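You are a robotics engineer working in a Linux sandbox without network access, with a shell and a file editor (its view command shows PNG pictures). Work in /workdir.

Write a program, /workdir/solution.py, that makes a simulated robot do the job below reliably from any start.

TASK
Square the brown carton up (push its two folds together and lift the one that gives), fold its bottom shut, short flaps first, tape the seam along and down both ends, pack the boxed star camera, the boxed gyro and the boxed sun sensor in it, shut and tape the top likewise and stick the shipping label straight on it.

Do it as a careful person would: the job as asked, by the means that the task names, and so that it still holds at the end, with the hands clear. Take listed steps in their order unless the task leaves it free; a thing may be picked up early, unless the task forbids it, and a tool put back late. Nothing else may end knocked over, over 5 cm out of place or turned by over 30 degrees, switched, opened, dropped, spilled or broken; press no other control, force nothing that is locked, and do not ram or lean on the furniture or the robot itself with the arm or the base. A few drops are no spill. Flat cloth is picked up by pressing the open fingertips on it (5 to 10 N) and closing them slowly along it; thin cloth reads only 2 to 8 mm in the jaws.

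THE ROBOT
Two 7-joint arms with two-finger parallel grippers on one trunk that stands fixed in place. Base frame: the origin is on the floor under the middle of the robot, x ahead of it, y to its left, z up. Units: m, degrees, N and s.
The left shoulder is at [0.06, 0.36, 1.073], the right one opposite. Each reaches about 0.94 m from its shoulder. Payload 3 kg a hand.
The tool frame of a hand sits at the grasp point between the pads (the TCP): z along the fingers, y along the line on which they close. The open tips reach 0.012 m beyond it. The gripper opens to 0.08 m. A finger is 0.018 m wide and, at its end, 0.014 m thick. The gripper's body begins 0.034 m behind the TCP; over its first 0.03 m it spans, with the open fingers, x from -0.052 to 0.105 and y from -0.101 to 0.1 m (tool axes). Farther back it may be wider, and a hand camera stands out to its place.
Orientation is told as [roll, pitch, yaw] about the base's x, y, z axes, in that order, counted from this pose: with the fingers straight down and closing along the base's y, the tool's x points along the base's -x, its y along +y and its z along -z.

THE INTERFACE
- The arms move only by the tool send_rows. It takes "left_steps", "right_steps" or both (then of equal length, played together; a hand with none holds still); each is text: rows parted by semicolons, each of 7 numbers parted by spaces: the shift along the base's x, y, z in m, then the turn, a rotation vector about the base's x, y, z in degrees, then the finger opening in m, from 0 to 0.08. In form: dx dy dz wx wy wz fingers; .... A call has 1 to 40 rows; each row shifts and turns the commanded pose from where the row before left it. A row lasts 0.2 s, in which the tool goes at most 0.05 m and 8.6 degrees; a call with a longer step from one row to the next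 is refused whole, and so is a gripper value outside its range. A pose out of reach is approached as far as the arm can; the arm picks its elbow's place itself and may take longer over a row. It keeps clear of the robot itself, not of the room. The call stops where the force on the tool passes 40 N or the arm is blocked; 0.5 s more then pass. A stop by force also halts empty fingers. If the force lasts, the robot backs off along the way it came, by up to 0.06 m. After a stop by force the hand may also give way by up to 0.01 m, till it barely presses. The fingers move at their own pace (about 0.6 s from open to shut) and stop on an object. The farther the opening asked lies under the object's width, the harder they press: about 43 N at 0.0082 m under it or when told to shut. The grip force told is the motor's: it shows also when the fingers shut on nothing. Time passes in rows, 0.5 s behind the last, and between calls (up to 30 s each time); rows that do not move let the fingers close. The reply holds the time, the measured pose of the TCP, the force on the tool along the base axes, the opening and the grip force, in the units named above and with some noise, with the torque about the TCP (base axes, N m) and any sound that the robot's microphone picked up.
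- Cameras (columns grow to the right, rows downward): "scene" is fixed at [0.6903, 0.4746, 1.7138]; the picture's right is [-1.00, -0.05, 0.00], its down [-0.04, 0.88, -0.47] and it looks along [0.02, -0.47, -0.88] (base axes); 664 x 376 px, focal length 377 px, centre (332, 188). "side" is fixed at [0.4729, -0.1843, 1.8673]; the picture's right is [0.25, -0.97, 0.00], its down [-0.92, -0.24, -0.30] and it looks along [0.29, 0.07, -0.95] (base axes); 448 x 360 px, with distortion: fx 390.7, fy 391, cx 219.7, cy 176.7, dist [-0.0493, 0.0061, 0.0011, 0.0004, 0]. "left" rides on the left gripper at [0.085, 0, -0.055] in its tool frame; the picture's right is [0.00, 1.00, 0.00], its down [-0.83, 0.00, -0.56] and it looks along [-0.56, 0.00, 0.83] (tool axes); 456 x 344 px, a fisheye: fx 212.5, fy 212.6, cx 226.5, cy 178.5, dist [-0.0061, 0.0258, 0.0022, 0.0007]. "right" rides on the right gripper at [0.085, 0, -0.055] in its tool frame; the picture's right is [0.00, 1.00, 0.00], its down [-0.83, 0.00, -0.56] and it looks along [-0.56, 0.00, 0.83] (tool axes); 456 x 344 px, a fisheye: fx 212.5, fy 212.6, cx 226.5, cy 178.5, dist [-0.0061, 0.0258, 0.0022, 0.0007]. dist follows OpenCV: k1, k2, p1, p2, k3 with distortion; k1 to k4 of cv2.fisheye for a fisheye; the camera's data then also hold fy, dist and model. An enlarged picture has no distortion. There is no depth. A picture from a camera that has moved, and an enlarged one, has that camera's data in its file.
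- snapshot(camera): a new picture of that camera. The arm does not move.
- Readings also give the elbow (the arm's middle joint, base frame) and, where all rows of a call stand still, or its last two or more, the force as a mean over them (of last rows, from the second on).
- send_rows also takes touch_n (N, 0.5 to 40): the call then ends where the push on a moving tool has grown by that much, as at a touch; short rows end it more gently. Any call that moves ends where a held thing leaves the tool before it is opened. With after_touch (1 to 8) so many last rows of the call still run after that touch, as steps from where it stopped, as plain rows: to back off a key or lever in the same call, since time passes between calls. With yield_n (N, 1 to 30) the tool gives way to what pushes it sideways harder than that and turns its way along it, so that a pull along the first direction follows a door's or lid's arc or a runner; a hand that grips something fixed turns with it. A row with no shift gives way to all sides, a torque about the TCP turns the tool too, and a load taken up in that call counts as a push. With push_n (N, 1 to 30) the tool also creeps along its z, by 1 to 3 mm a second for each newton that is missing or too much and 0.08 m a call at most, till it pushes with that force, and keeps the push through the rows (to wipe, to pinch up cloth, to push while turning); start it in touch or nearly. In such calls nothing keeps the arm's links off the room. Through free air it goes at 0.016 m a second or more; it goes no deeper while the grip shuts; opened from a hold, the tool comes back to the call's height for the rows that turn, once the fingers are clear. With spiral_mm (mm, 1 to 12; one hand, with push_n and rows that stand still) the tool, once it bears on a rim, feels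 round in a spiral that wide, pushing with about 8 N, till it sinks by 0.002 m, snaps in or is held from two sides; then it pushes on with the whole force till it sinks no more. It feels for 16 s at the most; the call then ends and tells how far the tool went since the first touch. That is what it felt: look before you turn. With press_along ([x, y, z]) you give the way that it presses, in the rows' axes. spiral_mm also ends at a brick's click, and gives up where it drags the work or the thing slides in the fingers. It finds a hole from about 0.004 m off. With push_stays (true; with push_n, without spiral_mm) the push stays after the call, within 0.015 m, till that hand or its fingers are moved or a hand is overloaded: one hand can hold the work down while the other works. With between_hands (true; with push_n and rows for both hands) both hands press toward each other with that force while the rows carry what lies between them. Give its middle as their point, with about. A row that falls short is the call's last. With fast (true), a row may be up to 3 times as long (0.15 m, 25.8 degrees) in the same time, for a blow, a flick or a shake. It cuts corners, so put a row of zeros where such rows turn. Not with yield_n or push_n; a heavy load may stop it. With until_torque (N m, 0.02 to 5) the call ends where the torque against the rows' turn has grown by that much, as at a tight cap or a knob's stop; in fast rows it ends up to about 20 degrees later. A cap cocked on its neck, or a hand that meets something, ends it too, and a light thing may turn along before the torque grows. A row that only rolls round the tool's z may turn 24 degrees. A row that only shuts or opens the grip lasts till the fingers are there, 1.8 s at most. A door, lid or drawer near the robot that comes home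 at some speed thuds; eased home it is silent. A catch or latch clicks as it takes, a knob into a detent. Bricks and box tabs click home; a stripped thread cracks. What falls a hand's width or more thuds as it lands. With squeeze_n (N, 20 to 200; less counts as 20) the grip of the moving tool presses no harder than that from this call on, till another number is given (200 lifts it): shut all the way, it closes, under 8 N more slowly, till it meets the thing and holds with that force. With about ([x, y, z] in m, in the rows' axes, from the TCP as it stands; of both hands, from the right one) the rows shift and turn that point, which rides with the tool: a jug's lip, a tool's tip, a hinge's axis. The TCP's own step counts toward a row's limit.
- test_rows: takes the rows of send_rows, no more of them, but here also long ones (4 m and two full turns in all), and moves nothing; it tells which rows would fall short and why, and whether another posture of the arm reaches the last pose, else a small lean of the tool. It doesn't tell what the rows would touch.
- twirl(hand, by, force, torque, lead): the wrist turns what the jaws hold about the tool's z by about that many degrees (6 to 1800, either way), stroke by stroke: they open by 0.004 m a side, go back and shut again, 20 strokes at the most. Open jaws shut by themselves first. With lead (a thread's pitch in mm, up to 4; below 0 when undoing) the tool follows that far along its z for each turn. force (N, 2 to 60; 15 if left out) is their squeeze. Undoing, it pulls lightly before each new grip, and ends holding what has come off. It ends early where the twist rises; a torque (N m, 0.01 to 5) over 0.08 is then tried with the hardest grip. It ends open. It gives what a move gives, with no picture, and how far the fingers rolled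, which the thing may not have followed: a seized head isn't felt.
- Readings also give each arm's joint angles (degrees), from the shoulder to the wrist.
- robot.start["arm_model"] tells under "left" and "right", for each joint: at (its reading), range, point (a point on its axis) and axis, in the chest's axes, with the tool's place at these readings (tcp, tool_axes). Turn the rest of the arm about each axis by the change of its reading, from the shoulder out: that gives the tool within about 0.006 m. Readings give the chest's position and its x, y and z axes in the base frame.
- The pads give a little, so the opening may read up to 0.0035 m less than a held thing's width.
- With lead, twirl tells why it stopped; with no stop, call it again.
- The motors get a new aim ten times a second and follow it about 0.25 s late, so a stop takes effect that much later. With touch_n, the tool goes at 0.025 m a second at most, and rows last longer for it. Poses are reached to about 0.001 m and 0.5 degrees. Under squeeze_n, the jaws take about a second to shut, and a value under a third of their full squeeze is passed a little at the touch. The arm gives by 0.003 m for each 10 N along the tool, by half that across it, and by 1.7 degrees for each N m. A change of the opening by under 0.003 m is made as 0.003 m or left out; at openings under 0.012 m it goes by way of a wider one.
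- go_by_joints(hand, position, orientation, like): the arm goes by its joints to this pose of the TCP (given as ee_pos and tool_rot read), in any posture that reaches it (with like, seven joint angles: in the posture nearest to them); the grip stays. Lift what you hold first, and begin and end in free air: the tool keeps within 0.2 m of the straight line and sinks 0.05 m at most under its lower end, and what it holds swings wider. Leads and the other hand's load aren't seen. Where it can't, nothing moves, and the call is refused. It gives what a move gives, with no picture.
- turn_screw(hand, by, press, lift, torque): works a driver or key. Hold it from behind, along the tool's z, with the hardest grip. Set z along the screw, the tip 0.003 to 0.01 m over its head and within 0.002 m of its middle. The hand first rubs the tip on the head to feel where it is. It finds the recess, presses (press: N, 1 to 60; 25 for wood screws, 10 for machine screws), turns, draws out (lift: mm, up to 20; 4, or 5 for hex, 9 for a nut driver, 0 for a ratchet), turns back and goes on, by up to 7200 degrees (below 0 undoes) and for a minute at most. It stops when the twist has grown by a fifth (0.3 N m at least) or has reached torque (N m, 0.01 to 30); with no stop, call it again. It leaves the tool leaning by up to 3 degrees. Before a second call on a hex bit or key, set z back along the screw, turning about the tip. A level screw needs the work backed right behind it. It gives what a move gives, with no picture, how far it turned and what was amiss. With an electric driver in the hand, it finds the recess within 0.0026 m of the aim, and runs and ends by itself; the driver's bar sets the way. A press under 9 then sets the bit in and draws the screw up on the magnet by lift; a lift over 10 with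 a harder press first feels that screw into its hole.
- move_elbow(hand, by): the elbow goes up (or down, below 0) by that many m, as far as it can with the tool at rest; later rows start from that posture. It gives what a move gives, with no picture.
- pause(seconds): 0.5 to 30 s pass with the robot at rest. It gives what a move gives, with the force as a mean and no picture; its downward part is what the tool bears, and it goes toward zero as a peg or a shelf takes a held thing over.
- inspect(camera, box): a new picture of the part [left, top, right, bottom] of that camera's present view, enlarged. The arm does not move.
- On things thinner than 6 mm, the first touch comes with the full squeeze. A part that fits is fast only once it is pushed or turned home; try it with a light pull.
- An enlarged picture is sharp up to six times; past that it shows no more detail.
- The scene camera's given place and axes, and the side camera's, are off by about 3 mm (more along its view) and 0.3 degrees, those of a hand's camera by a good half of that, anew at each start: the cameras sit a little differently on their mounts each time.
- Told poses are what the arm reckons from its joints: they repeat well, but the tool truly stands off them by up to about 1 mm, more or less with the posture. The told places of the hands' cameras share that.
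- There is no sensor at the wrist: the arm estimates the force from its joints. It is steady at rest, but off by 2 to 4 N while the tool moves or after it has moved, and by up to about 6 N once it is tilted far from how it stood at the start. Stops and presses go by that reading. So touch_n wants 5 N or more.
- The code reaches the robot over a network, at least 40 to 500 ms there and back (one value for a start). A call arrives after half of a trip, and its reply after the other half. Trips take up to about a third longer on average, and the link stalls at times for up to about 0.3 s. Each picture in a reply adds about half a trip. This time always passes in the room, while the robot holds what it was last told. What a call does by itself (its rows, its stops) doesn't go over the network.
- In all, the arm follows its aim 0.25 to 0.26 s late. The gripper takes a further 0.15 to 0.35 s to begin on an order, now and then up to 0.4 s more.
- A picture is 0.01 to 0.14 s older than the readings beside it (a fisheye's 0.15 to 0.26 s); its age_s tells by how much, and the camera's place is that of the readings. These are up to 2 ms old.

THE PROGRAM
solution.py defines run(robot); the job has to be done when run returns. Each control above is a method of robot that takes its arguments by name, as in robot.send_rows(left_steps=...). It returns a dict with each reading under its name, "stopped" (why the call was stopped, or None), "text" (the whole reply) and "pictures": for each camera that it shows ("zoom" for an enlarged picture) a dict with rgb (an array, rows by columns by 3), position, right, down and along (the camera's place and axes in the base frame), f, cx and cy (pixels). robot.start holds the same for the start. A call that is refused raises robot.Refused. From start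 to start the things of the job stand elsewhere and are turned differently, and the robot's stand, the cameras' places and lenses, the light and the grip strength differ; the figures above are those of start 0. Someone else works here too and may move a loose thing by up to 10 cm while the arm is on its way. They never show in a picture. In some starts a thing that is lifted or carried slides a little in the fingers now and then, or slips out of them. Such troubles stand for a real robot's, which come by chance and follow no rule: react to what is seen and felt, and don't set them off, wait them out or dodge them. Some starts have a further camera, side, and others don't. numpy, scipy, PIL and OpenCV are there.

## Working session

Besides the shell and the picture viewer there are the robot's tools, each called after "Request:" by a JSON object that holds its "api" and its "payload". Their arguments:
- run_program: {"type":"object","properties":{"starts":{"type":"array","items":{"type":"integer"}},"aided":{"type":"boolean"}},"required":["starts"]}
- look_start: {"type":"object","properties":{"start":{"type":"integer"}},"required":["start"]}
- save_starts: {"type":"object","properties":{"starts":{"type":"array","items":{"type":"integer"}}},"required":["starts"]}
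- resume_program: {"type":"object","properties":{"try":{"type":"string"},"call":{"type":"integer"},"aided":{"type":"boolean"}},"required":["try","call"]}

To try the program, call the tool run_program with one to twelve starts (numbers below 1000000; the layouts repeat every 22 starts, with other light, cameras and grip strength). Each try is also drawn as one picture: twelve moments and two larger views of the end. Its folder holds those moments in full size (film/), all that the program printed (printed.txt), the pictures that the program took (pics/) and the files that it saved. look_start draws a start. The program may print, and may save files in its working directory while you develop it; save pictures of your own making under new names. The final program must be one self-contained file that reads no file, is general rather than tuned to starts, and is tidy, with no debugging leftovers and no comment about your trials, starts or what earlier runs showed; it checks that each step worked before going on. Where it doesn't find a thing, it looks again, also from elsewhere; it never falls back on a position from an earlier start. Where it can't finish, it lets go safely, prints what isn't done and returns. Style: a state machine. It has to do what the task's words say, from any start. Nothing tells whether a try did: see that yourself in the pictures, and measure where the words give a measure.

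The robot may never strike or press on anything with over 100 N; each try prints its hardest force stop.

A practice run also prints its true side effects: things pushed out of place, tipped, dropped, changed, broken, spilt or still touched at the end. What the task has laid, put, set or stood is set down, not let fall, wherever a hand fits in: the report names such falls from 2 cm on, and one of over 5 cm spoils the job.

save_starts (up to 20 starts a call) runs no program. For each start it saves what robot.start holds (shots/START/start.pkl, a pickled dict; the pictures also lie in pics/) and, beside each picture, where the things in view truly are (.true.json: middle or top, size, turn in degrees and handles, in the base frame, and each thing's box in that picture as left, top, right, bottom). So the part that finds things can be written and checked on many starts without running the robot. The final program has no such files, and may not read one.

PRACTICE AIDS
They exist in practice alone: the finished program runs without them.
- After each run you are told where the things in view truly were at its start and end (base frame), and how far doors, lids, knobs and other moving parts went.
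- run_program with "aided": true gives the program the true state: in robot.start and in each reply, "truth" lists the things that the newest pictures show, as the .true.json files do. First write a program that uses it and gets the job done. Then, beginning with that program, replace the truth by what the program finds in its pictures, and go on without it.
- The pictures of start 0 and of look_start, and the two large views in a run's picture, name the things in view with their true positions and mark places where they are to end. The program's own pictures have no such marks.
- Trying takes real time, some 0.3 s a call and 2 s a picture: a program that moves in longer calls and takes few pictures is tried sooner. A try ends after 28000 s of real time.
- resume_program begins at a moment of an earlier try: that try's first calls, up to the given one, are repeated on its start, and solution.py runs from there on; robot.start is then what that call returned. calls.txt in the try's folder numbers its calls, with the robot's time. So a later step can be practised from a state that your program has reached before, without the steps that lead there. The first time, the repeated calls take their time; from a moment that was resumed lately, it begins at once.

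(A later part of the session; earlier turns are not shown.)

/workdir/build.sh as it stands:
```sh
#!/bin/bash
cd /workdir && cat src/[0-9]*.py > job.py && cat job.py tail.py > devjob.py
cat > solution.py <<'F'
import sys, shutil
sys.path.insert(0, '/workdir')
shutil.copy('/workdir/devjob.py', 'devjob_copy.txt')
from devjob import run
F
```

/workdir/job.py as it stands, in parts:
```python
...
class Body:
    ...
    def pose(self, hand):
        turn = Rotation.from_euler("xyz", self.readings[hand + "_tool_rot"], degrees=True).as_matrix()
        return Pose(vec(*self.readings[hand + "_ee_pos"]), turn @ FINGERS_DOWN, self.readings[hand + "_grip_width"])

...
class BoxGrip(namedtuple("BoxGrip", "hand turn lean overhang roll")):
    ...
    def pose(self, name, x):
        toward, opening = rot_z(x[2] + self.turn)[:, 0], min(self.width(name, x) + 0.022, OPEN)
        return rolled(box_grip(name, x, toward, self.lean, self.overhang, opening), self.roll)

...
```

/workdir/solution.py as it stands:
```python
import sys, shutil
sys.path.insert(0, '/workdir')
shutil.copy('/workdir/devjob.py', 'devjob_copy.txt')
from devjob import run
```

Request:
{"api": "resume_program", "payload": {"try": "067_start33", "call": 97, "aided": true}}

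```text
start 33: the program ran to its end; ended at 288 s after 44 calls; force stops 0; side effects: none; picture: runs/069_start33/film.png
truly, at the start (base frame, m): brown carton middle [0.737, 0.115, 0.742], turned -90.0 degrees; boxed star camera middle [0.705, -0.443, 0.761], turned 97.0 degrees; brown carton inside top [0.692, 0.115, 0.818], turned -90.0 degrees; boxed gyro middle [0.738, 0.281, 0.76], turned -35.0 degrees; boxed sun sensor middle [0.914, 0.247, 0.756], turned -46.0 degrees; shipping label middle [0.792, 0.43, 0.815], turned -90.0 degrees; brown carton back bottom flap middle [0.648, -0.035, 0.751], turned to 0.0 degrees (shut 90.0, open 0.0); brown carton left bottom flap middle [0.652, 0.15, 0.748], turned to 0.0 degrees (shut 90.0, open 0.0); brown carton back wall middle [0.737, -0.035, 0.751], turned to 178.0 degrees (shut 90.0, open 0.0); label feeder middle [0.818, 0.43, 0.777], turned -90.0 degrees; red tape gun middle [0.751, -0.248, 0.769], turned 5.0 degrees; brown carton left wall middle [0.737, 0.15, 0.748], turned to 2.0 degrees (shut 90.0, open 0.0); brown carton front bottom flap middle [0.648, 0.115, 0.742], turned to 0.0 degrees (shut 90.0, open 0.0); brown carton back top flap middle [0.826, -0.035, 0.751], turned to 0.0 degrees (shut 90.0, open 0.0); brown carton left top flap middle [0.822, 0.15, 0.748], turned to 0.0 degrees (shut 90.0, open 0.0); brown carton front top flap middle [0.826, 0.115, 0.742], turned to 0.0 degrees (shut 90.0, open 0.0)
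truly, at the end (base frame, m): brown carton middle [0.613, -0.083, 0.866], turned -18.0 degrees; boxed star camera middle [0.696, -0.449, 0.761], turned 106.0 degrees; brown carton inside top [0.636, -0.01, 0.911], turned -18.0 degrees; boxed gyro middle [0.62, 0.382, 0.76], turned -45.0 degrees; boxed sun sensor middle [0.741, 0.589, 0.756], turned -1.0 degrees; shipping label middle [0.792, 0.43, 0.815], turned -90.0 degrees; brown carton front bottom flap middle [0.622, -0.054, 0.941], turned to 52.0 degrees (shut 90.0, open 0.0); red tape gun middle [0.708, -0.28, 0.769], turned 0.0 degrees; brown carton right bottom flap middle [0.71, -0.032, 0.912], turned to 91.8 degrees (shut 90.0, open 0.0); brown carton right wall middle [0.746, -0.045, 0.866], turned to 87.4 degrees (shut 90.0, open 0.0); brown carton front top flap middle [0.613, -0.083, 0.778], turned to 0.7 degrees (shut 90.0, open 0.0); brown carton left bottom flap middle [0.569, 0.01, 0.912], turned to 92.6 degrees (shut 90.0, open 0.0); brown carton back bottom flap middle [0.657, 0.033, 0.941], turned to 52.0 degrees (shut 90.0, open 0.0); brown carton right top flap middle [0.746, -0.045, 0.782], turned to -0.0 degrees (shut 90.0, open 0.0); brown carton left wall middle [0.533, 0.023, 0.866], turned to 87.4 degrees (shut 90.0, open 0.0); brown carton back wall middle [0.666, 0.061, 0.866], turned to 92.6 degrees (shut 90.0, open 0.0)
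truly, parts that move: brown carton back bottom flap turns from 90 (shut) to 0 (open) degrees: 0 at the start, 0 to 90.3 on the way, 52 at the end; brown carton left bottom flap turns from 90 (shut) to 0 (open) degrees: 0 at the start, 0 to 158.3 on the way, 92.6 at the end; brown carton back wall turns from 90 (shut) to 0 (open) degrees: 178 at the start, 46.6 to 178 on the way, 92.6 at the end; brown carton left wall turns from 90 (shut) to 0 (open) degrees: 2 at the start, 2 to 133.4 on the way, 87.4 at the end; brown carton front bottom flap turns from 90 (shut) to 0 (open) degrees: 0 at the start, -1.6 to 90.4 on the way, 52 at the end; brown carton back top flap turns from 90 (shut) to 0 (open) degrees: 0 at the start, -0.1 to 0.8 on the way, 0.7 at the end; brown carton left top flap turns from 90 (shut) to 0 (open) degrees: 0 at the start, 0 to 0 on the way, 0 at the end; brown carton front top flap turns from 90 (shut) to 0 (open) degrees: 0 at the start, 0 to 1.1 on the way, 0.7 at the end
last state tape t=287
```

```bash
cd /workdir && r=$(ls -d runs/*_start33 | tail -1); grep -v " snap " $r/log.txt | sed 's/q\[[^]]*\]//g; s/fits.*truth//; s/truth: brown carton[^r]*//; s/ [lrfb][tbw]=-\?[0-9.]*//g' | cut -c1-170 | grep -v "^ *$"
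```

```text
STATE tape call 97 t=182 wall=0
 [98 185s] travel:1403 send | L [0.5493 0.4198 1.1003] F[ 0 -2 -1] g0.0796 
 [99 186s] travel:1403 send | L [0.5493 0.4197 1.1004] F[ 0 -2 -1] g0.0796 
 [100 189s] travel:1403 send | R [ 0.6684 -0.3534 0.8249] F[2 0 0] g0.0497 
 [101 190s] flip_gun:2228 send | R [ 0.6678 -0.3531 0.8054] F[1 0 0] g0.0497 
 red tape gun [0.8, -0.337, 0.769] y0.0 t0
 [102 192s] flip_gun:2229 send | R [ 0.6683 -0.3533 0.7653] F[ 2 -1 0] g0.0497 
 red tape gun [0.8, -0.337, 0.769] y0.0 t0
 [103 195s] flip_gun:2230 send | R [ 0.6683 -0.3534 0.7654] F[ 2 -1 0] g0.022 
 red tape gun [0.8, -0.337, 0.769] y0.0 t0
 [104 200s] flip_gun:2233 send | R [ 0.6677 -0.3532 1.0952] F[ 1 -1 -5] g0.022 
 red tape gun [0.691, -0.337, 0.963] y-1.0 t81
 [105 201s] flip_gun:2234 send | R [ 0.6676 -0.3534 1.0951] F[ 1 -1 -5] g0.0218 
 red tape gun [0.692, -0.338, 0.963] y-2.0 t81
 [106 210s] flip_gun:2235 send | R [ 0.7969 -0.4112 0.8727] F[-1 0 0] g0.0218 
 red tape gun [0.814, -0.287, 0.819] y90.0 t158
 [107 212s] flip_gun:2235 send | R [ 0.7974 -0.4514 0.7699] F[1 0 2] g0.0218 
 red tape gun [0.815, -0.315, 0.769] y90.0 t180
 [108 214s] flip_gun:2236 send | R [ 0.7974 -0.4514 0.7686] F[ 0 -1 -1] g0.0499 
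 red tape gun [0.815, -0.315, 0.769] y90.0 t180
 [109 216s] flip_gun:2237 send | R [ 0.7968 -0.4516 0.8486] F[ 0 0 -2] g0.0499 
 red tape gun [0.815, -0.315, 0.769] y90.0 t180
 [110 217s] free_hands:2055 paus
 [111 218s] free_hands:2060 send | L [0.5493 0.4199 1.1003] F[ 1 0 -2] g0.0796 
 [112 220s] free_hands:2060 send | R [ 0.7969 -0.4516 0.8489] F[ 0 0 -1] g0.0649 
 [113 222s] free_hands:2060 send | L [0.549 0.4203 1.1461] F[ 0 0 -2] g0.0796  | R [ 0.7966 -0.4514 0.8933] F[ 0 0 -1] g0.0649 
 [114 224s] free_hands:2060 send | L [0.5489 0.4203 1.1458] F[ 0 0 -2] g0.0796  | R [ 0.7962 -0.4514 1.0694] F[ 1 0 -1] g0.0649 
 [115 229s] look_from:1407 send | L [0.5643 0.2013 1.1395] F[ 0 0 -1] g0.0796  | R [ 0.5655 -0.2251 1.1403] F[0 0 0] g0.08 
    find bottom: [ 0.644  -0.0074 71.1875 -3.4062 90.     90.     56.875  65.875 ] : brown carton [0.613, -0.083, 0.866] y-18.0 t90 brown carton inside [0.636, -0.01, 0.9
 [118 232s] look_from:1407 send | L [0.67 0.2701 1.0996] F[ 0 -1 -2] g0.0796  | R [ 0.6694 -0.2201 1.0993] F[-1 0 -2] g0.08 
    find_fallen tape gun: [ 0.8168 -0.3135 90.6739  1.    ] : red tape gun [0.815, -0.315, 0.769] y90.0 t180
    find gyro: [  0.6202   0.3825 135.       0.       0.74  ] : gyro [0.62, 0.382, 0.76] y-45.0 t0
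    find sun sensor: [0.7396 0.5915 0.4688 0.     0.74  ] : sun sensor [0.741, 0.589, 0.756] y-1.0 t0
    find star camera: [  0.6994  -0.4484 106.875    0.       0.74  ] : star camera [0.696, -0.449, 0.761] y106.0 t0
STATE set_right call 120 t=232 wall=72
 [121 239s] travel:1403 send | L [0.5496 0.4203 1.1003] F[ 0 -1 -2] g0.0796 
 [122 242s] look_from:1407 send | R [ 0.7447 -0.4346 0.9784] F[ 1 0 -1] g0.08 
 [124 245s] look_from:1407 send | R [ 0.7784 -0.2903 0.9799] F[-1 0 0] g0.08 
    find_fallen tape gun: [ 0.8158 -0.3141 90.4504  1.    ] : red tape gun [0.815, -0.315, 0.769] y90.0 t180
 [126 250s] travel:1403 send | L [0.5499 0.4199 1.1006] F[ 1 0 -2] g0.0796 
 [127 253s] travel:1403 send | R [ 0.7998 -0.4466 0.8226] F[ 0 0 -1] g0.0499 
 [128 254s] flip_gun:2228 send | R [ 0.801 -0.4463 0.8032] F[ 0 -1 -1] g0.0499 
 red tape gun [0.815, -0.315, 0.769] y90.0 t180
 [129 256s] flip_gun:2229 send | R [ 0.8008 -0.4459 0.7633] F[1 0 0] g0.0499 
 red tape gun [0.815, -0.315, 0.769] y90.0 t180
 [130 259s] flip_gun:2230 send | R [ 0.801 -0.4459 0.7634] F[-1 0 -1] g0.0221 
 red tape gun [0.815, -0.315, 0.769] y91.0 t180
 [131 264s] flip_gun:2233 send | R [ 0.8009 -0.4456 1.0931] F[ 0 0 -6] g0.022 
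 red tape gun [0.818, -0.42, 0.961] y90.0 t100
 [132 265s] flip_gun:2234 send | R [ 0.8014 -0.4462 1.0928] F[ 0 0 -5] g0.0218 
 red tape gun [0.818, -0.42, 0.961] y91.0 t100
 [133 274s] flip_gun:2235 send | R [ 0.6096 -0.296 0.8757] F[ 0 0 -1] g0.0218 
 red tape gun [0.735, -0.279, 0.822] y0.0 t22
 [134 276s] flip_gun:2235 send | R [ 0.5697 -0.2959 0.7713] F[1 0 4] g0.0218 
 red tape gun [0.708, -0.28, 0.769] y0.0 t0
 [135 279s] flip_gun:2236 send | R [ 0.5698 -0.296 0.7717] F[1 0 0] g0.0499 
 red tape gun [0.708, -0.28, 0.769] y0.0 t0
 [136 280s] flip_gun:2237 send | R [ 0.5691 -0.2961 0.85 ] F[-2 -1 -1] g0.0499 
 red tape gun [0.708, -0.28, 0.769] y0.0 t0
STATE set_right call 136 t=280 wall=143
 [137 281s] travel:1403 send | L [0.5499 0.4198 1.1007] F[ 0 2 -2] g0.0796 
 [138 284s] look_from:1407 send | R [ 0.6288 -0.3996 0.9796] F[-1 0 0] g0.08 
 [140 287s] look_from:1407 send | R [ 0.6619 -0.2578 0.9786] F[-1 -1 -1] g0.08 
    find_fallen tape gun: [ 0.7085 -0.2792  0.1335  0.    ] : red tape gun [0.708, -0.28, 0.769] y0.0 t0
STATE set_right call 141 t=287 wall=155
STATE tape call 141 t=287 wall=155
```

```bash
cd /workdir && cat > cfg.py <<'E'
RESUME=['067_start33/state_189.pkl']
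WATCH=('square_up','tip_over','fold_','spread','drag','tape','label','pack','push_gyro','set_down','take','_gun','tumble','draw','drop')
MODE='box'; DROPS={'gyro':(65,0),'sun sensor':(0,65),'star camera':(65,0)}
exec(open('/workdir/exp2.py').read())
E
cat > sl.sh <<'E'
#!/bin/bash
# short log: sl.sh run
grep -v " snap \|look_from\|free_hands\|travel:" runs/$1/log.txt | sed 's/q\[[^]]*\]//g; s/fits.*truth//; s/truth: brown carton \[[^]]*\] y[-0-9.]* t[0-9]*//; s/ [lrfb][tbw]=-\?[0-9.]*//g; s/; the commanded pose.*//; s/  */ /g' | cut -c1-${W:-150} | grep -v "^ *$" | grep -v "find top\|find bottom"
E
chmod +x sl.sh; ./build.sh
```

```text
(no output)
```

Request:
{"api": "resume_program", "payload": {"try": "067_start33", "call": 189, "aided": true}}

```text
start 33: the program ran to its end; ended at 869 s after 319 calls; force stops 0; side effects: pk tracker was dropped, not set down; boxed star camera was let fall 10 cm into its place; picture: runs/070_start33/film.png
truly, at the start (base frame, m): brown carton middle [0.737, 0.115, 0.742], turned -90.0 degrees; boxed star camera middle [0.705, -0.443, 0.761], turned 97.0 degrees; brown carton inside top [0.692, 0.115, 0.818], turned -90.0 degrees; boxed gyro middle [0.738, 0.281, 0.76], turned -35.0 degrees; boxed sun sensor middle [0.914, 0.247, 0.756], turned -46.0 degrees; shipping label middle [0.792, 0.43, 0.815], turned -90.0 degrees; brown carton back bottom flap middle [0.648, -0.035, 0.751], turned to 0.0 degrees (shut 90.0, open 0.0); brown carton left bottom flap middle [0.652, 0.15, 0.748], turned to 0.0 degrees (shut 90.0, open 0.0); brown carton back wall middle [0.737, -0.035, 0.751], turned to 178.0 degrees (shut 90.0, open 0.0); label feeder middle [0.818, 0.43, 0.777], turned -90.0 degrees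; red tape gun middle [0.751, -0.248, 0.769], turned 5.0 degrees; brown carton left wall middle [0.737, 0.15, 0.748], turned to 2.0 degrees (shut 90.0, open 0.0); brown carton front bottom flap middle [0.648, 0.115, 0.742], turned to 0.0 degrees (shut 90.0, open 0.0); brown carton back top flap middle [0.826, -0.035, 0.751], turned to 0.0 degrees (shut 90.0, open 0.0); brown carton left top flap middle [0.822, 0.15, 0.748], turned to 0.0 degrees (shut 90.0, open 0.0); brown carton front top flap middle [0.826, 0.115, 0.742], turned to 0.0 degrees (shut 90.0, open 0.0)
truly, at the end (base frame, m): brown carton middle [0.542, 0.0, 0.792], turned 87.0 degrees; boxed star camera middle [0.734, -0.439, 0.761], turned 86.0 degrees; boxed gyro middle [0.656, -0.002, 0.764], turned -3.0 degrees; boxed sun sensor middle [0.586, 0.004, 0.762], turned 88.0 degrees; shipping label middle [0.792, 0.43, 0.815], turned -90.0 degrees; red tape gun middle [0.801, -0.336, 0.769], turned 0.0 degrees; brown carton right top flap middle [0.624, 0.11, 0.877], turned to 1.4 degrees (shut 90.0, open 0.0); brown carton left top flap middle [0.614, -0.112, 0.877], turned to 0.0 degrees (shut 90.0, open 0.0)
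truly, parts that move: brown carton back bottom flap turns from 90 (shut) to 0 (open) degrees: 0 at the start, 0 to 90.4 on the way, 90.1 at the end; brown carton left bottom flap turns from 90 (shut) to 0 (open) degrees: 0 at the start, 0 to 92.6 on the way, 89.9 at the end; brown carton back wall turns from 90 (shut) to 0 (open) degrees: 178 at the start, 92.5 to 178 on the way, 92.5 at the end; brown carton left wall turns from 90 (shut) to 0 (open) degrees: 2 at the start, 2 to 87.5 on the way, 87.5 at the end; brown carton front bottom flap turns from 90 (shut) to 0 (open) degrees: 0 at the start, 0 to 90.4 on the way, 90.2 at the end; brown carton back top flap turns from 90 (shut) to 0 (open) degrees: 0 at the start, -63.8 to 1.4 on the way, -34.4 at the end; brown carton left top flap turns from 90 (shut) to 0 (open) degrees: 0 at the start, 0 to 0 on the way, 0 at the end; brown carton front top flap turns from 90 (shut) to 0 (open) degrees: 0 at the start, -64.2 to 0.8 on the way, -34.7 at the end
last state recover t=869
DROPPED gyro truth: gyro [0.587, 0.365, 0.76] y-18.0 t0
DROPPED sun sensor truth: sun sensor [0.798, 0.594, 0.756] y-15.0 t0
DROPPED star camera truth: star camera [0.738, -0.44, 0.761] y89.0 t0
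set_right: the fingers missed the star camera
set_right: the fingers missed the star camera
set_right: the fingers missed the star camera
set_right: the fingers missed the star camera
set_right: the fingers missed the star camera
set_right: the fingers missed the star camera
set_right: the fingers missed
```

```bash
cd /workdir && ./sl.sh 070_start33 | grep -v "take:\|set_down:\|drop_box\|push_gyro\|pack:[0-9]\|put_on_table\|find tape" | uniq | head -120
```

```text
STATE pack call 189 t=354 wall=0
 find gyro: [ 0.6225 0.3819 135. 0. 0.74 ] : gyro [0.62, 0.382, 0.76] y-45.0 t0
 gyro [0.62, 0.382, 0.76] y-45.0 t0
 gyro [0.621, 0.382, 0.76] y-45.0 t0
 gyro [0.62, 0.382, 0.784] y-46.0 t0
 [198 367s] _run_module_as_main:203 send | L [0.6037 0.4002 0.8742] F[ 0 1 -4] g0.0519 
 [199 369s] _run_module_as_main:203 send | L [0.6044 0.3984 0.8749] F[ 3 0 -1] g0.0519 
 [200 371s] _run_module_as_main:203 send | L [0.6042 0.3993 0.8743] F[2 0 0] g0.08 
 [201 372s] _run_module_as_main:203 send | L [0.6046 0.3995 0.9547] F[ 2 0 -2] g0.08 
DROPPED gyro truth: gyro [0.587, 0.365, 0.76] y-18.0 t0
 TEXT left hand out of reach, approached as far as the arm can: row 5 (row 5: the arm is stretched; short by 0.006 m and 0.0 degrees)
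 find_fallen gyro: [ 0.5859 0.3649 -15. 1. 0.74 ] : gyro [0.587, 0.365, 0.76] y-18.0 t0
 find sun sensor: [ 0.7402 0.5921 -0.9375 0. 0.74 ] : sun sensor [0.741, 0.589, 0.756] y-1.0 t0
 find star camera: [ 0.7081 -0.4419 99.375 0. 0.74 ] : star camera [0.705, -0.443, 0.761] y97.0 t0
STATE set_right call 217 t=393 wall=48
 find_fallen gyro: [ 0.5879 0.3664 -18.5156 0. 0.74 ] : gyro [0.587, 0.365, 0.76] y-18.0 t0
STATE set_right call 222 t=403 wall=62
STATE pack call 222 t=403 wall=62
 find gyro: [ 0.5879 0.3662 -18.0469 0. 0.74 ] : gyro [0.587, 0.365, 0.76] y-18.0 t0
 gyro [0.587, 0.365, 0.76] y-18.0 t0
 gyro [0.587, 0.365, 0.785] y-18.0 t0
 gyro [0.631, -0.001, 0.865] y-3.0 t0
 gyro [0.631, 0.0, 0.795] y-3.0 t0
 TEXT stopped in row 1 (left hand): the force on the tool changed by as much as was asked
 gyro [0.632, 0.0, 0.764] y-3.0 t0
 find gyro: [ 0.6366 0.0004 -1.0938 0. 0.745 ] : gyro [0.632, 0.0, 0.764] y-3.0 t0
 gyro [0.632, 0.0, 0.764] y-3.0 t0
 gyro [0.661, -0.002, 0.764] y-3.0 t0
 find gyro: [ 0.665 0.0086 72.5 0. 0.745 ] : gyro [0.661, -0.002, 0.764] y-3.0 t0
STATE pack call 247 t=446 wall=128
 find sun sensor: [ 0.7424 0.5892 -0.9375 0. 0.74 ] : sun sensor [0.741, 0.589, 0.756] y-1.0 t0
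 sun sensor [0.741, 0.589, 0.756] y-1.0 t0
 sun sensor [0.742, 0.589, 0.756] y-1.0 t0
 sun sensor [0.743, 0.589, 0.781] y-1.0 t0
 [256 461s] _run_module_as_main:203 send | L [0.7427 0.5884 0.8659] F[ 0 2 -2] g0.0697 
 [257 464s] _run_module_as_main:203 send | L [0.7431 0.5891 0.8667] F[-1 3 -1] g0.0697 
 [258 466s] _run_module_as_main:203 send | L [0.7431 0.5886 0.8666] F[-1 4 -1] g0.0797 
 [259 467s] _run_module_as_main:203 send | L [0.7433 0.5886 0.9471] F[-2 2 -1] g0.0797 
DROPPED sun sensor truth: sun sensor [0.798, 0.594, 0.756] y-15.0 t0
 find_fallen sun sensor: [ 0.7967 0.5975 -16.875 0. 0.74 ] : sun sensor [0.798, 0.594, 0.756] y-15.0 t0
 find star camera: [ 0.7084 -0.4428 99.8438 0. 0.74 ] : star camera [0.705, -0.443, 0.761] y97.0 t0
STATE set_right call 273 t=484 wall=183
 find_fallen sun sensor: [ 0.7998 0.5956 -15.4688 0. 0.74 ] : sun sensor [0.798, 0.594, 0.756] y-15.0 t0
STATE set_right call 278 t=493 wall=195
STATE pack call 278 t=493 wall=195
 find sun sensor: [ 0.7996 0.5945 -15.2344 0. 0.74 ] : sun sensor [0.798, 0.594, 0.756] y-15.0 t0
 sun sensor [0.798, 0.594, 0.756] y-15.0 t0
 sun sensor [0.799, 0.594, 0.756] y-15.0 t0
 sun sensor [0.799, 0.594, 0.781] y-15.0 t0
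 sun sensor [0.587, 0.003, 0.861] y88.0 t0
 sun sensor [0.588, 0.004, 0.792] y88.0 t0
 TEXT stopped in row 1 (left hand): the force on the tool changed by as much as was asked
 sun sensor [0.588, 0.004, 0.765] y88.0 t1
 sun sensor [0.588, 0.004, 0.762] y88.0 t3
 sun sensor [0.586, 0.004, 0.762] y88.0 t3
 find sun sensor: [ 0.588 0.0042 88.9062 0. 0.745 ] : sun sensor [0.586, 0.004, 0.762] y88.0 t3
STATE pack call 296 t=523 wall=237
 find star camera: [ 0.7059 -0.4475 96.0938 0. 0.74 ] : star camera [0.705, -0.443, 0.761] y97.0 t0
 star camera [0.705, -0.443, 0.761] y97.0 t0
 star camera [0.705, -0.443, 0.786] y97.0 t0
 [305 539s] _run_module_as_main:203 send | R [ 0.7042 -0.4395 0.8768] F[ 0 1 -2] g0.052 
 [306 542s] _run_module_as_main:203 send | R [ 0.7053 -0.4405 0.8775] F[ 3 -1 -2] g0.052 
 [307 543s] _run_module_as_main:203 send | R [ 0.7049 -0.439 0.8769] F[ 3 -1 0] g0.08 
 [308 544s] _run_module_as_main:203 send | R [ 0.7051 -0.4384 0.9568] F[ 3 0 -1] g0.08 
DROPPED star camera truth: star camera [0.738, -0.44, 0.761] y89.0 t0
 find_fallen star camera: [ 0.7388 -0.4296 86.9531 1. 0.74 ] : star camera [0.738, -0.44, 0.761] y89.0 t0
STATE set_right call 325 t=567 wall=289
 find_fallen star camera: [ 0.7376 -0.4367 89.0625 1. 0.74 ] : star camera [0.738, -0.44, 0.761] y89.0 t0
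 find star camera: [ 0.7376 -0.4354 90. 1. 0.74 ] : star camera [0.738, -0.44, 0.761] y89.0 t0
 star camera [0.738, -0.44, 0.761] y89.0 t0 red tape gun [0.801, -0.336, 0.769] y0.0 t0
 star camera [0.737, -0.44, 0.761] y89.0 t0 red tape gun [0.801, -0.336, 0.769] y0.0 t0
set_right: the fingers missed the star camera
STATE recover call 337 t=587 wall=311
 find_fallen tape gun: [ 0.8033 -0.3346 0.3575 0. ] : red tape gun [0.801, -0.336, 0.769] y0.0 t0
 find_fallen star camera: [ 0.7374 -0.4292 86.25 1. 0.74 ] : star camera [0.737, -0.44, 0.761] y89.0 t0
STATE set_right call 348 t=603 wall=331
 find_fallen star camera: [ 0.737 -0.4385 88.125 1. 0.74 ] : star camera [0.737, -0.44, 0.761] y89.0 t0
 find star camera: [ 0.7365 -0.4346 88.5938 1. 0.74 ] : star camera [0.737, -0.44, 0.761] y89.0 t0
 star camera [0.737, -0.44, 0.761] y89.0 t0 red tape gun [0.801, -0.336, 0.769] y0.0 t0
set_right: the fingers missed the star camera
STATE recover call 360 t=624 wall=354
 find_fallen tape gun: [ 0.802 -0.3343 0.1916 0. ] : red tape gun [0.801, -0.336, 0.769] y0.0 t0
 find_fallen star camera: [ 0.7374 -0.4292 86.25 1. 0.74 ] : star camera [0.737, -0.44, 0.761] y89.0 t0
STATE set_right call 373 t=645 wall=378
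 find_fallen star camera: [ 0.7361 -0.4364 88.5938 1. 0.74 ] : star camera [0.737, -0.44, 0.761] y89.0 t0
 find star camera: [ 0.7369 -0.4347 88.5938 1. 0.74 ] : star camera [0.737, -0.44, 0.761] y89.0 t0
 star camera [0.737, -0.44, 0.761] y89.0 t0 red tape gun [0.801, -0.336, 0.769] y0.0 t0
 star camera [0.737, -0.44, 0.761] y88.0 t0 red tape gun [0.801, -0.336, 0.769] y0.0 t0
set_right: the fingers missed the star camera
STATE recover call 385 t=667 wall=399
 find_fallen tape gun: [ 0.803 -0.3342 -0.0543 0. ] : red tape gun [0.801, -0.336, 0.769] y0.0 t0
 find_fallen star camera: [ 0.7373 -0.4296 85.7812 1. 0.74 ] : star camera [0.737, -0.44, 0.761] y88.0 t0
STATE set_right call 396 t=682 wall=419
 find_fallen star camera: [ 0.736 -0.4357 88.125 1. 0.74 ] : star camera [0.737, -0.44, 0.761] y88.0 t0
 find star camera: [ 0.736 -0.4345 88.125 1. 0.74 ] : star camera [0.737, -0.44, 0.761] y88.0 t0
 star camera [0.737, -0.44, 0.761] y88.0 t0 red tape gun [0.801, -0.336, 0.769] y0.0 t0
 star camera [0.736, -0.439, 0.761] y87.0 t0 red tape gun [0.801, -0.336, 0.769] y0.0 t0
set_right: the fingers missed the star camera
STATE recover call 408 t=704 wall=439
 find_fallen tape gun: [ 0.8024 -0.3345 0.0116 0. ] : red tape gun [0.801, -0.336, 0.769] y0.0 t0
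 find_fallen star camera: [ 0.7363 -0.4285 85.3125 1. 0.74 ] : star camera [0.736, -0.439, 0.761] y87.0 t0
STATE set_right call 420 t=723 wall=459
 find_fallen star camera: [ 0.7349 -0.4351 87.1875 1. 0.74 ] : star camera [0.736, -0.439, 0.761] y87.0 t0
 find star camera: [ 0.7347 -0.4332 87.8906 1. 0.74 ] : star camera [0.736, -0.439, 0.761] y87.0 t0
 star camera [0.736, -0.439, 0.761] y87.0 t0 red tape gun [0.801, -0.336, 0.769] y0.0 t0
 star camera [0.735, -0.439, 0.761] y87.0 t0 red tape gun [0.801, -0.336, 0.769] y0.0 t0
set_right: the fingers missed the star camera
STATE recover call 432 t=744 wall=480
 find_fallen tape gun: [ 0.8032 -0.3348 0.0725 0. ] : red tape gun [0.801, -0.336, 0.769] y0.0 t0
 find_fallen star camera: [ 0.7365 -0.4286 85.3125 1. 0.74 ] : star camera [0.735, -0.439, 0.761] y87.0 t0
STATE set_right call 443 t=760 wall=502
 find_fallen star camera: [ 0.7343 -0.4364 87.4219 1. 0.74 ] : star camera [0.735, -0.439, 0.761] y87.0 t0
 find star camera: [ 0.7347 -0.4339 87.4219 1. 0.74 ] : star camera [0.735, -0.439, 0.761] y87.0 t0
 star camera [0.735, -0.439, 0.761] y87.0 t0 red tape gun [0.801, -0.336, 0.769] y0.0 t0
set_right: the fingers missed the star camera
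STATE recover call 455 t=781 wall=524
 find_fallen tape gun: [ 0.8039 -0.3349 0.0041 0. ] : red tape gun [0.801, -0.336, 0.769] y0.0 t0
 find_fallen star camera: [ 0.7365 -0.4282 84.8438 1. 0.74 ] : star camera [0.735, -0.439, 0.761] y87.0 t0
STATE set_right call 467 t=799 wall=543
 find_fallen star camera: [ 0.7349 -0.4348 86.9531 1. 0.74 ] : star camera [0.735, -0.439, 0.761] y87.0 t0
```

```bash
cd /workdir && grep -h "find_fallen \(gyro\|sun\|star\)" runs/0*/log.txt | sed 's/  */ /g; s/, 0.74\]/]/g' | cut -c1-330 | awk 'NR<=16'; sed -n 100,253p src/2_vision.py; cat lp.py
```

```text
 find_fallen sun sensor: [ 0.4758 0.426 180. 0. 0.74 ] fits [(0.82, 0.99, [0.476, 0.426, 180.0, 0.0]), (0.84, 0.96, [0.477, 0.419, 185.625, 1.0]), (0.92, 0.85, [0.944, 0.085, 82.5, 0.0]), (0.86, 0.83, [0.939, 0.086, 82.5, 1.0])] truth: sun sensor [0.946, 0.085, 0.756] y80.0 t0
 find_fallen sun sensor: [ 0.4776 0.423 180. 0. 0.74 ] fits [(0.84, 0.97, [0.478, 0.423, 180.0, 0.0]), (0.84, 0.92, [0.48, 0.417, 185.625, 1.0]), (0.92, 0.85, [0.944, 0.084, 81.562, 0.0]), (0.87, 0.82, [0.938, 0.085, 82.031, 1.0])] truth: sun sensor [0.946, 0.085, 0.756] y80.0 t0
 find_fallen sun sensor: [ 0.4765 0.423 180. 0. 0.74 ] fits [(0.84, 0.97, [0.476, 0.423, 180.0, 0.0]), (0.93, 0.86, [0.944, 0.084, 82.5, 0.0]), (0.85, 0.92, [0.479, 0.418, 186.562, 1.0]), (0.87, 0.83, [0.938, 0.085, 82.266, 1.0])] truth: sun sensor [0.946, 0.085, 0.756] y80.0 t0
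 find_fallen sun sensor: [ 0.4782 0.422 180. 0. 0.74 ] fits [(0.83, 0.98, [0.478, 0.422, 180.0, 0.0]), (0.93, 0.85, [0.944, 0.084, 82.5, 0.0]), (0.83, 0.94, [0.48, 0.417, 187.5, 1.0]), (0.87, 0.83, [0.939, 0.085, 81.562, 1.0])] truth: sun sensor [0.946, 0.085, 0.756] y80.0 t0
 find_fallen sun sensor: [ 0.476 0.4258 180.2344 0. 0.74 ] fits [(0.82, 0.99, [0.476, 0.426, 180.234, 0.0]), (0.83, 0.95, [0.478, 0.42, 185.625, 1.0]), (0.92, 0.85, [0.944, 0.085, 85.312, 0.0]), (0.86, 0.82, [0.939, 0.085, 82.031, 1.0])] truth: sun sensor [0.946, 0.085, 0.756] y80.0 t0
 find_fallen sun sensor: [ 0.476 0.4251 180.2344 0. 0.74 ] fits [(0.82, 0.99, [0.476, 0.425, 180.234, 0.0]), (0.94, 0.86, [0.945, 0.082, 82.5, 0.0]), (0.83, 0.95, [0.479, 0.419, 187.5, 1.0]), (0.88, 0.83, [0.94, 0.085, 80.391, 1.0])] truth: sun sensor [0.946, 0.085, 0.756] y80.0 t0
 find_fallen sun sensor: [ 0.476 0.4245 180. 0. 0.74 ] fits [(0.83, 0.98, [0.476, 0.425, 180.0, 0.0]), (0.93, 0.85, [0.944, 0.083, 81.562, 0.0]), (0.85, 0.93, [0.478, 0.417, 185.625, 1.0]), (0.87, 0.83, [0.939, 0.084, 82.5, 1.0])] truth: sun sensor [0.946, 0.085, 0.756] y80.0 t0
 find_fallen sun sensor: [ 0.9443 0.0834 82.5 0. 0.74 ] fits [(0.93, 0.86, [0.944, 0.083, 82.5, 0.0]), (0.87, 0.83, [0.939, 0.085, 81.562, 1.0]), (0.68, 0.67, [0.938, 0.089, 79.219, 2.0])] truth: sun sensor [0.946, 0.085, 0.756] y80.0 t0
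 find_fallen sun sensor: [ 0.9441 0.0839 81.5625 0. 0.74 ] fits [(0.94, 0.86, [0.944, 0.084, 81.562, 0.0]), (0.88, 0.83, [0.939, 0.085, 82.5, 1.0]), (0.68, 0.67, [0.937, 0.089, 75.234, 2.0])] truth: sun sensor [0.946, 0.085, 0.756] y80.0 t0
 find_fallen sun sensor: [ 0.9443 0.0839 82.9688 0. 0.74 ] fits [(0.93, 0.85, [0.944, 0.084, 82.969, 0.0]), (0.87, 0.83, [0.939, 0.086, 82.5, 1.0]), (0.67, 0.66, [0.939, 0.09, 78.75, 2.0])] truth: sun sensor [0.946, 0.085, 0.756] y80.0 t0
 find_fallen sun sensor: [ 0.9444 0.0836 83.4375 0. 0.74 ] fits [(0.93, 0.86, [0.944, 0.084, 83.438, 0.0]), (0.87, 0.83, [0.939, 0.086, 80.625, 1.0]), (0.67, 0.66, [0.938, 0.088, 75.0, 2.0])] truth: sun sensor [0.946, 0.085, 0.756] y80.0 t0
 find_fallen sun sensor: [ 0.9435 0.0842 83.6719 0. 0.74 ] fits [(0.92, 0.85, [0.944, 0.084, 83.672, 0.0]), (0.86, 0.82, [0.938, 0.085, 82.5, 1.0]), (0.67, 0.66, [0.938, 0.09, 78.75, 2.0])] truth: sun sensor [0.946, 0.085, 0.756] y80.0 t0
 find_fallen sun sensor: [ 0.9438 0.0845 82.9688 0. 0.74 ] fits [(0.92, 0.85, [0.944, 0.085, 82.969, 0.0]), (0.86, 0.83, [0.939, 0.086, 82.5, 1.0]), (0.67, 0.66, [0.937, 0.09, 73.125, 2.0])] truth: sun sensor [0.946, 0.085, 0.756] y80.0 t0
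 find_fallen sun sensor: [ 0.9438 0.0845 82.9688 0. 0.74 ] fits [(0.93, 0.85, [0.944, 0.085, 82.969, 0.0]), (0.87, 0.83, [0.938, 0.085, 83.438, 1.0]), (0.68, 0.66, [0.937, 0.09, 77.812, 2.0])] truth: sun sensor [0.946, 0.085, 0.756] y80.0 t0
 find_fallen gyro: [ 0.9048 -0.1411 122.8125 0. 0.74 ] fits [(0.87, 0.83, [0.905, -0.141, 122.812, 0.0]), (0.8, 0.81, [0.901, -0.141, 114.375, 1.0]), (0.67, 0.72, [0.896, -0.136, 122.812, 2.0])] truth: gyro [0.904, -0.139, 0.76] y122.0 t0
 find_fallen gyro: [ 0.9031 -0.1405 123.75 0. 0.74 ] fits [(0.92, 0.88, [0.903, -0.14, 123.75, 0.0]), (0.9, 0.89, [0.899, -0.142, 120.0, 1.0]), (0.69, 0.77, [0.895, -0.143, 112.5, 2.0])] truth: gyro [0.904, -0.139, 0.76] y122.0 t0

class Solid(list):
    """Parts of a thing that may be seen from any side, and so are painted from the farthest to the nearest."""


class Window:
    """The part of a picture round a thing, as a pinhole view that scores outlines drawn into it.

    A pixel scores +1 for a colour that it has, -1 for one that it lacks, and 0 where something else is in the way.
    """

    SIZE = 240

    def __init__(self, picture, middle, radius, colours, hidden, decoys):
        distance = np.linalg.norm(middle - picture.eye)
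        self.eye, self.axes = picture.eye, axes_from((middle - picture.eye) / distance, picture.axes[:, 1] + 1e-3)
        reach = min(radius / np.sqrt(max(distance ** 2 - radius ** 2, 1e-6)), 1.5)
        self.focal = self.SIZE / 2 / reach
        self.pixel = distance / self.focal
        u, v = np.meshgrid(*[np.arange(self.SIZE) - self.SIZE / 2] * 2)
        points = self.eye + np.stack([u, v, np.full_like(u, self.focal)], -1) @ self.axes.T * self.pixel

        def covered(blocks):
            coarse = hits(self.eye, points[::2, ::2], blocks).astype(np.uint8)
            return cv2.resize(cv2.dilate(coarse, np.ones((2, 2))), u.shape, interpolation=cv2.INTER_NEAREST) > 0

        known = (picture.sample(picture.maps["lit"], points) > 0.9) & ~covered(picture.hidden + hidden)
        vivid, decoy = picture.sample(picture.maps["vivid"], points), covered(decoys)
        self.scores = {}
        for colour in colours:
            has = picture.sample(picture.maps[colour], points)
            score = (2 * has - 1) * known * (1 - (vivid - has).clip(0))
            score[decoy] = score[decoy].clip(None, 0)
            self.scores[colour] = cv2.GaussianBlur(score.astype(np.float32), (0, 0), 1.0)

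    def masks(self, parts):
        """Where each colour shows when the convex parts are painted in their order."""
        if isinstance(parts, Solid):
            parts = sorted(parts, key=lambda part: -np.linalg.norm(part[1].mean(0) - self.eye))
        seen = (np.vstack([points for _, points in parts]) - self.eye) @ self.axes
        uv = (seen[:, :2] / seen[:, 2:].clip(0.01) * self.focal + self.SIZE / 2).clip(-2000, 2000)
        uv, first = np.rint(uv * 16).astype(np.int32), 0
        canvas, numbers = np.zeros((self.SIZE, self.SIZE), np.uint8), {c: i + 1 for i, c in enumerate(self.scores)}
        for colour, points in parts:
            cv2.fillConvexPoly(canvas, cv2.convexHull(uv[first:first + len(points)]), numbers.get(colour, 0), shift=4)
            first += len(points)
        return {colour: canvas == number for colour, number in numbers.items()}

    def score(self, parts):
        return sum(self.scores[c][mask].sum() for c, mask in self.masks(parts).items()) * self.pixel ** 2

    def agreement(self, parts):
        """Areas that agree with the outline, that disagree in and just round it, and of the whole outline."""
        right = wrong = whole = 0
        for colour, mask in self.masks(parts).items():
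            score = self.scores[colour]
            around = (cv2.dilate(mask.astype(np.uint8), np.ones((21, 21))) > 0) & ~mask
            right += score[mask].clip(0).sum()
            wrong += score[around].clip(0).sum() - score[mask].clip(None, 0).sum()
            whole += mask.sum()
        return vec(right, wrong, whole) * self.pixel ** 2


Fit = namedtuple("Fit", "x match seen")


def climb(value, x, steps, halvings):
    """Pattern search for the greatest value near x."""
    x, steps = np.array(x, float), np.array(steps, float)
    best = value(x)
    for _ in range(halvings):
        for _ in range(12):
            before = x
            for move in np.diag(steps)[steps > 0]:
                for trial in (x + move, x - move):
                    if (v := value(trial)) > best:
                        x, best = trial, v
                        break
            if x is before:
                break
            if (v := value(2 * x - before)) > best:
                x, best = 2 * x - before, v
        steps = steps / 2
    return best, x


def fit(pictures, shape, guesses, steps, hidden=(), decoys=(), stiffness=1):
    """The parameters with which shape(x), a list of coloured convex parts, best explains the pictures.

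    The stiffer a parameter, the more evidence it takes to move it from the first guess.
    """
    def windows(xs, margin):
        parts = [part for x in xs for part in shape(x)]
        points = np.vstack([p for _, p in parts])
        middle = (points.min(0) + points.max(0)) / 2
        radius = np.linalg.norm(points - middle, axis=1).max() + margin
        colours = sorted({c for c, _ in parts if c})
        return [Window(p, middle, radius, colours, list(hidden), list(decoys)) for p in pictures]

    def valuer(views, guess):
        expected = np.where(np.greater(stiffness, 1), guesses[0], guess)

        def value(x):
            parts = shape(x)
            return sum(w.score(parts) for w in views) - 3e-6 * (np.abs(x - expected) * stiffness / steps.clip(1e-9)).sum()
        return value

    guesses, steps = np.array(guesses, float), np.array(steps, float)
    views = windows(guesses, 0.04)
    x = max((climb(valuer(views, g), g, steps, 3) for g in guesses), key=lambda found: found[0])[1]
    views = windows([x], 0.015)
    x = climb(valuer(views, x), x, steps / 4, 5)[1]
    areas = np.array([w.agreement(shape(x)) for w in views])
    right, wrong, _ = areas.sum(0)
    return Fit(x, right / (right + wrong + 1e-9), (areas[:, 0] / (areas[:, 2] + 1e-9)).max())


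class Outline:
    """The edge of a held thing's colour as the hand's camera saw it at the grip, to tell how it has slipped since."""

    STEPS = vec(0.004, 0.004, 4)
    STIFFNESS = vec(0.17, 0.17, 0.03)

    def __init__(self, picture, pose, colour, part):
        self.colour = colour
        self.tool = Pose((pose.p - picture.eye) @ picture.axes, picture.axes.T @ pose.R, 0)
        points = skin([part._replace(half=part.half + 0.003)], 0.0015)
        depths = self.depths(picture, self.edges(picture), points)
        on_edge = np.abs(depths) < 0.8
        self.points, self.gripped = (points[on_edge] - pose.p) @ pose.R, depths[on_edge]

    def edges(self, picture):
        """How many pixels deep each pixel lies in the colour, below zero outside it."""
        inside = (picture.maps[self.colour] > 0.5).astype(np.uint8)
        return cv2.distanceTransform(inside, cv2.DIST_L2, 5) - cv2.distanceTransform(1 - inside, cv2.DIST_L2, 5)

    @staticmethod
    def depths(picture, edges, points):
        lit, depths = (picture.sample(image, points[None])[0] for image in (picture.maps["lit"], edges))
        return np.where((lit > 0.99) & ~hits(picture.eye, points, picture.hidden, 0.002), depths, np.nan)

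    def slip(self, picture):
        """The thing's shift along the tool's x and z and its turn between the pads; None if it is not seen there."""
        edges = self.edges(picture)
        pose = Pose(picture.eye + picture.axes @ self.tool.p, picture.axes @ self.tool.R, 0)

        def value(slip):
            held = slipped(pose, slip)
            errors = self.depths(picture, edges, held.p + self.points @ held.R.T) - self.gripped
            return -np.nan_to_num(np.log1p(errors ** 2), nan=1.5).mean() - np.abs(slip / self.STEPS) @ self.STIFFNESS

        guesses = itertools.product((0,), (0, -0.006, 0.006), (0, -6, 6, -15, 15))
        best, slip = max((climb(value, guess, self.STEPS, 6) for guess in guesses), key=lambda found: found[0])
        return slip if best > -2.4 else None
from t40 import *
import re,glob
def snaps(run):
    """call number -> picture path (no extension)"""
    log=open(f'runs/{run}/log.txt').read().split('\n')
    s=[int(re.findall(r'\[(\d+) ',l)[0]) for l in log if ' snap ' in l and l.lstrip().startswith('[')]
    pics=[f[:-4] for f in sorted(glob.glob(f'runs/{run}/pics/*.png'),key=lambda f:int(f.split('/')[-1].split('_')[0])) if '/000_' not in f]
    return dict(zip(s,pics[-len(s):]))
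def pic(run,n,grip=0.08):
    S=snaps(run); hand=S[n].split('_')[-1]
    first=[f for f in S.values() if f.endswith(hand)][0]
    w=Picture(data(first),[]).white
    d=data(S[n]); return Picture(d,hand_blocks(hand_of(d,grip),camera=False),w)
def mp(p,*names,k=1):
    return cv2.resize((np.dstack([p.maps[n] for n in names]+[p.maps['red']*0]*(3-len(names)))*255).clip(0,255).astype(np.uint8),None,fx=k,fy=k)
```

```bash
cd /workdir && ls && wc -l src/*.py && cat cfg.py && cat build.sh
```

```text
__pycache__
build.sh
cfg.py
cmdlog.pkl
dev.py
devjob.py
e.py
e1.py
e2.py
ed.py
exp1.py
exp2.py
fake.py
g1.py
g2.py
g3.py
g4.py
job.py
kin.py
lay.py
laymap.py
lg.sh
lib.py
lp.py
m1.txt
m2.txt
mall.sh
mc.py
mock.py
mont.py
p1.py
p2.py
pics
pt.py
q.sh
q1.py
runs
shots
sl.sh
slips.pkl
solution.py
src
src_bak1
src_bak2
src_bak3
src_bak4
src_bak5
src_bak6
src_bak7
start0
summ.py
t1.py
t10.py
t11.py
t12.py
t13.py
t14.py
t15.py
t16.py
t17.py
t18.py
t19.py
t2.py
t20.py
t21.py
t22.py
t23.py
t24.py
t3.py
t30.py
t31.py
t32.py
t33.py
t34.py
t35.py
t36.py
t37.py
t4.py
t40.py
t41.py
t5.py
t50.py
t51.py
t52.py
t53.py
t54.py
t55.py
t56.py
t57.py
t58.py
t6.py
t60.py
t61.py
t62.py
t63.py
t64.py
t65.py
t66.py
t67.py
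t68.py
t69.py
t7.py
t8.py
t9.py
tail.py
tl.sh
v
   294 src/1_base.py
   253 src/2_vision.py
   280 src/3_things.py
   216 src/4_body.py
   293 src/5_paths.py
   921 src/6_job.py
  2257 total
RESUME=['067_start33/state_189.pkl']
WATCH=('square_up','tip_over','fold_','spread','drag','tape','label','pack','push_gyro','set_down','take','_gun','tumble','draw','drop')
MODE='box'; DROPS={'gyro':(65,0),'sun sensor':(0,65),'star camera':(65,0)}
exec(open('/workdir/exp2.py').read())
#!/bin/bash
cd /workdir && cat src/[0-9]*.py > job.py && cat job.py tail.py > devjob.py
cat > solution.py <<'F'
import sys, shutil
sys.path.insert(0, '/workdir')
shutil.copy('/workdir/devjob.py', 'devjob_copy.txt')
from devjob import run
F
```

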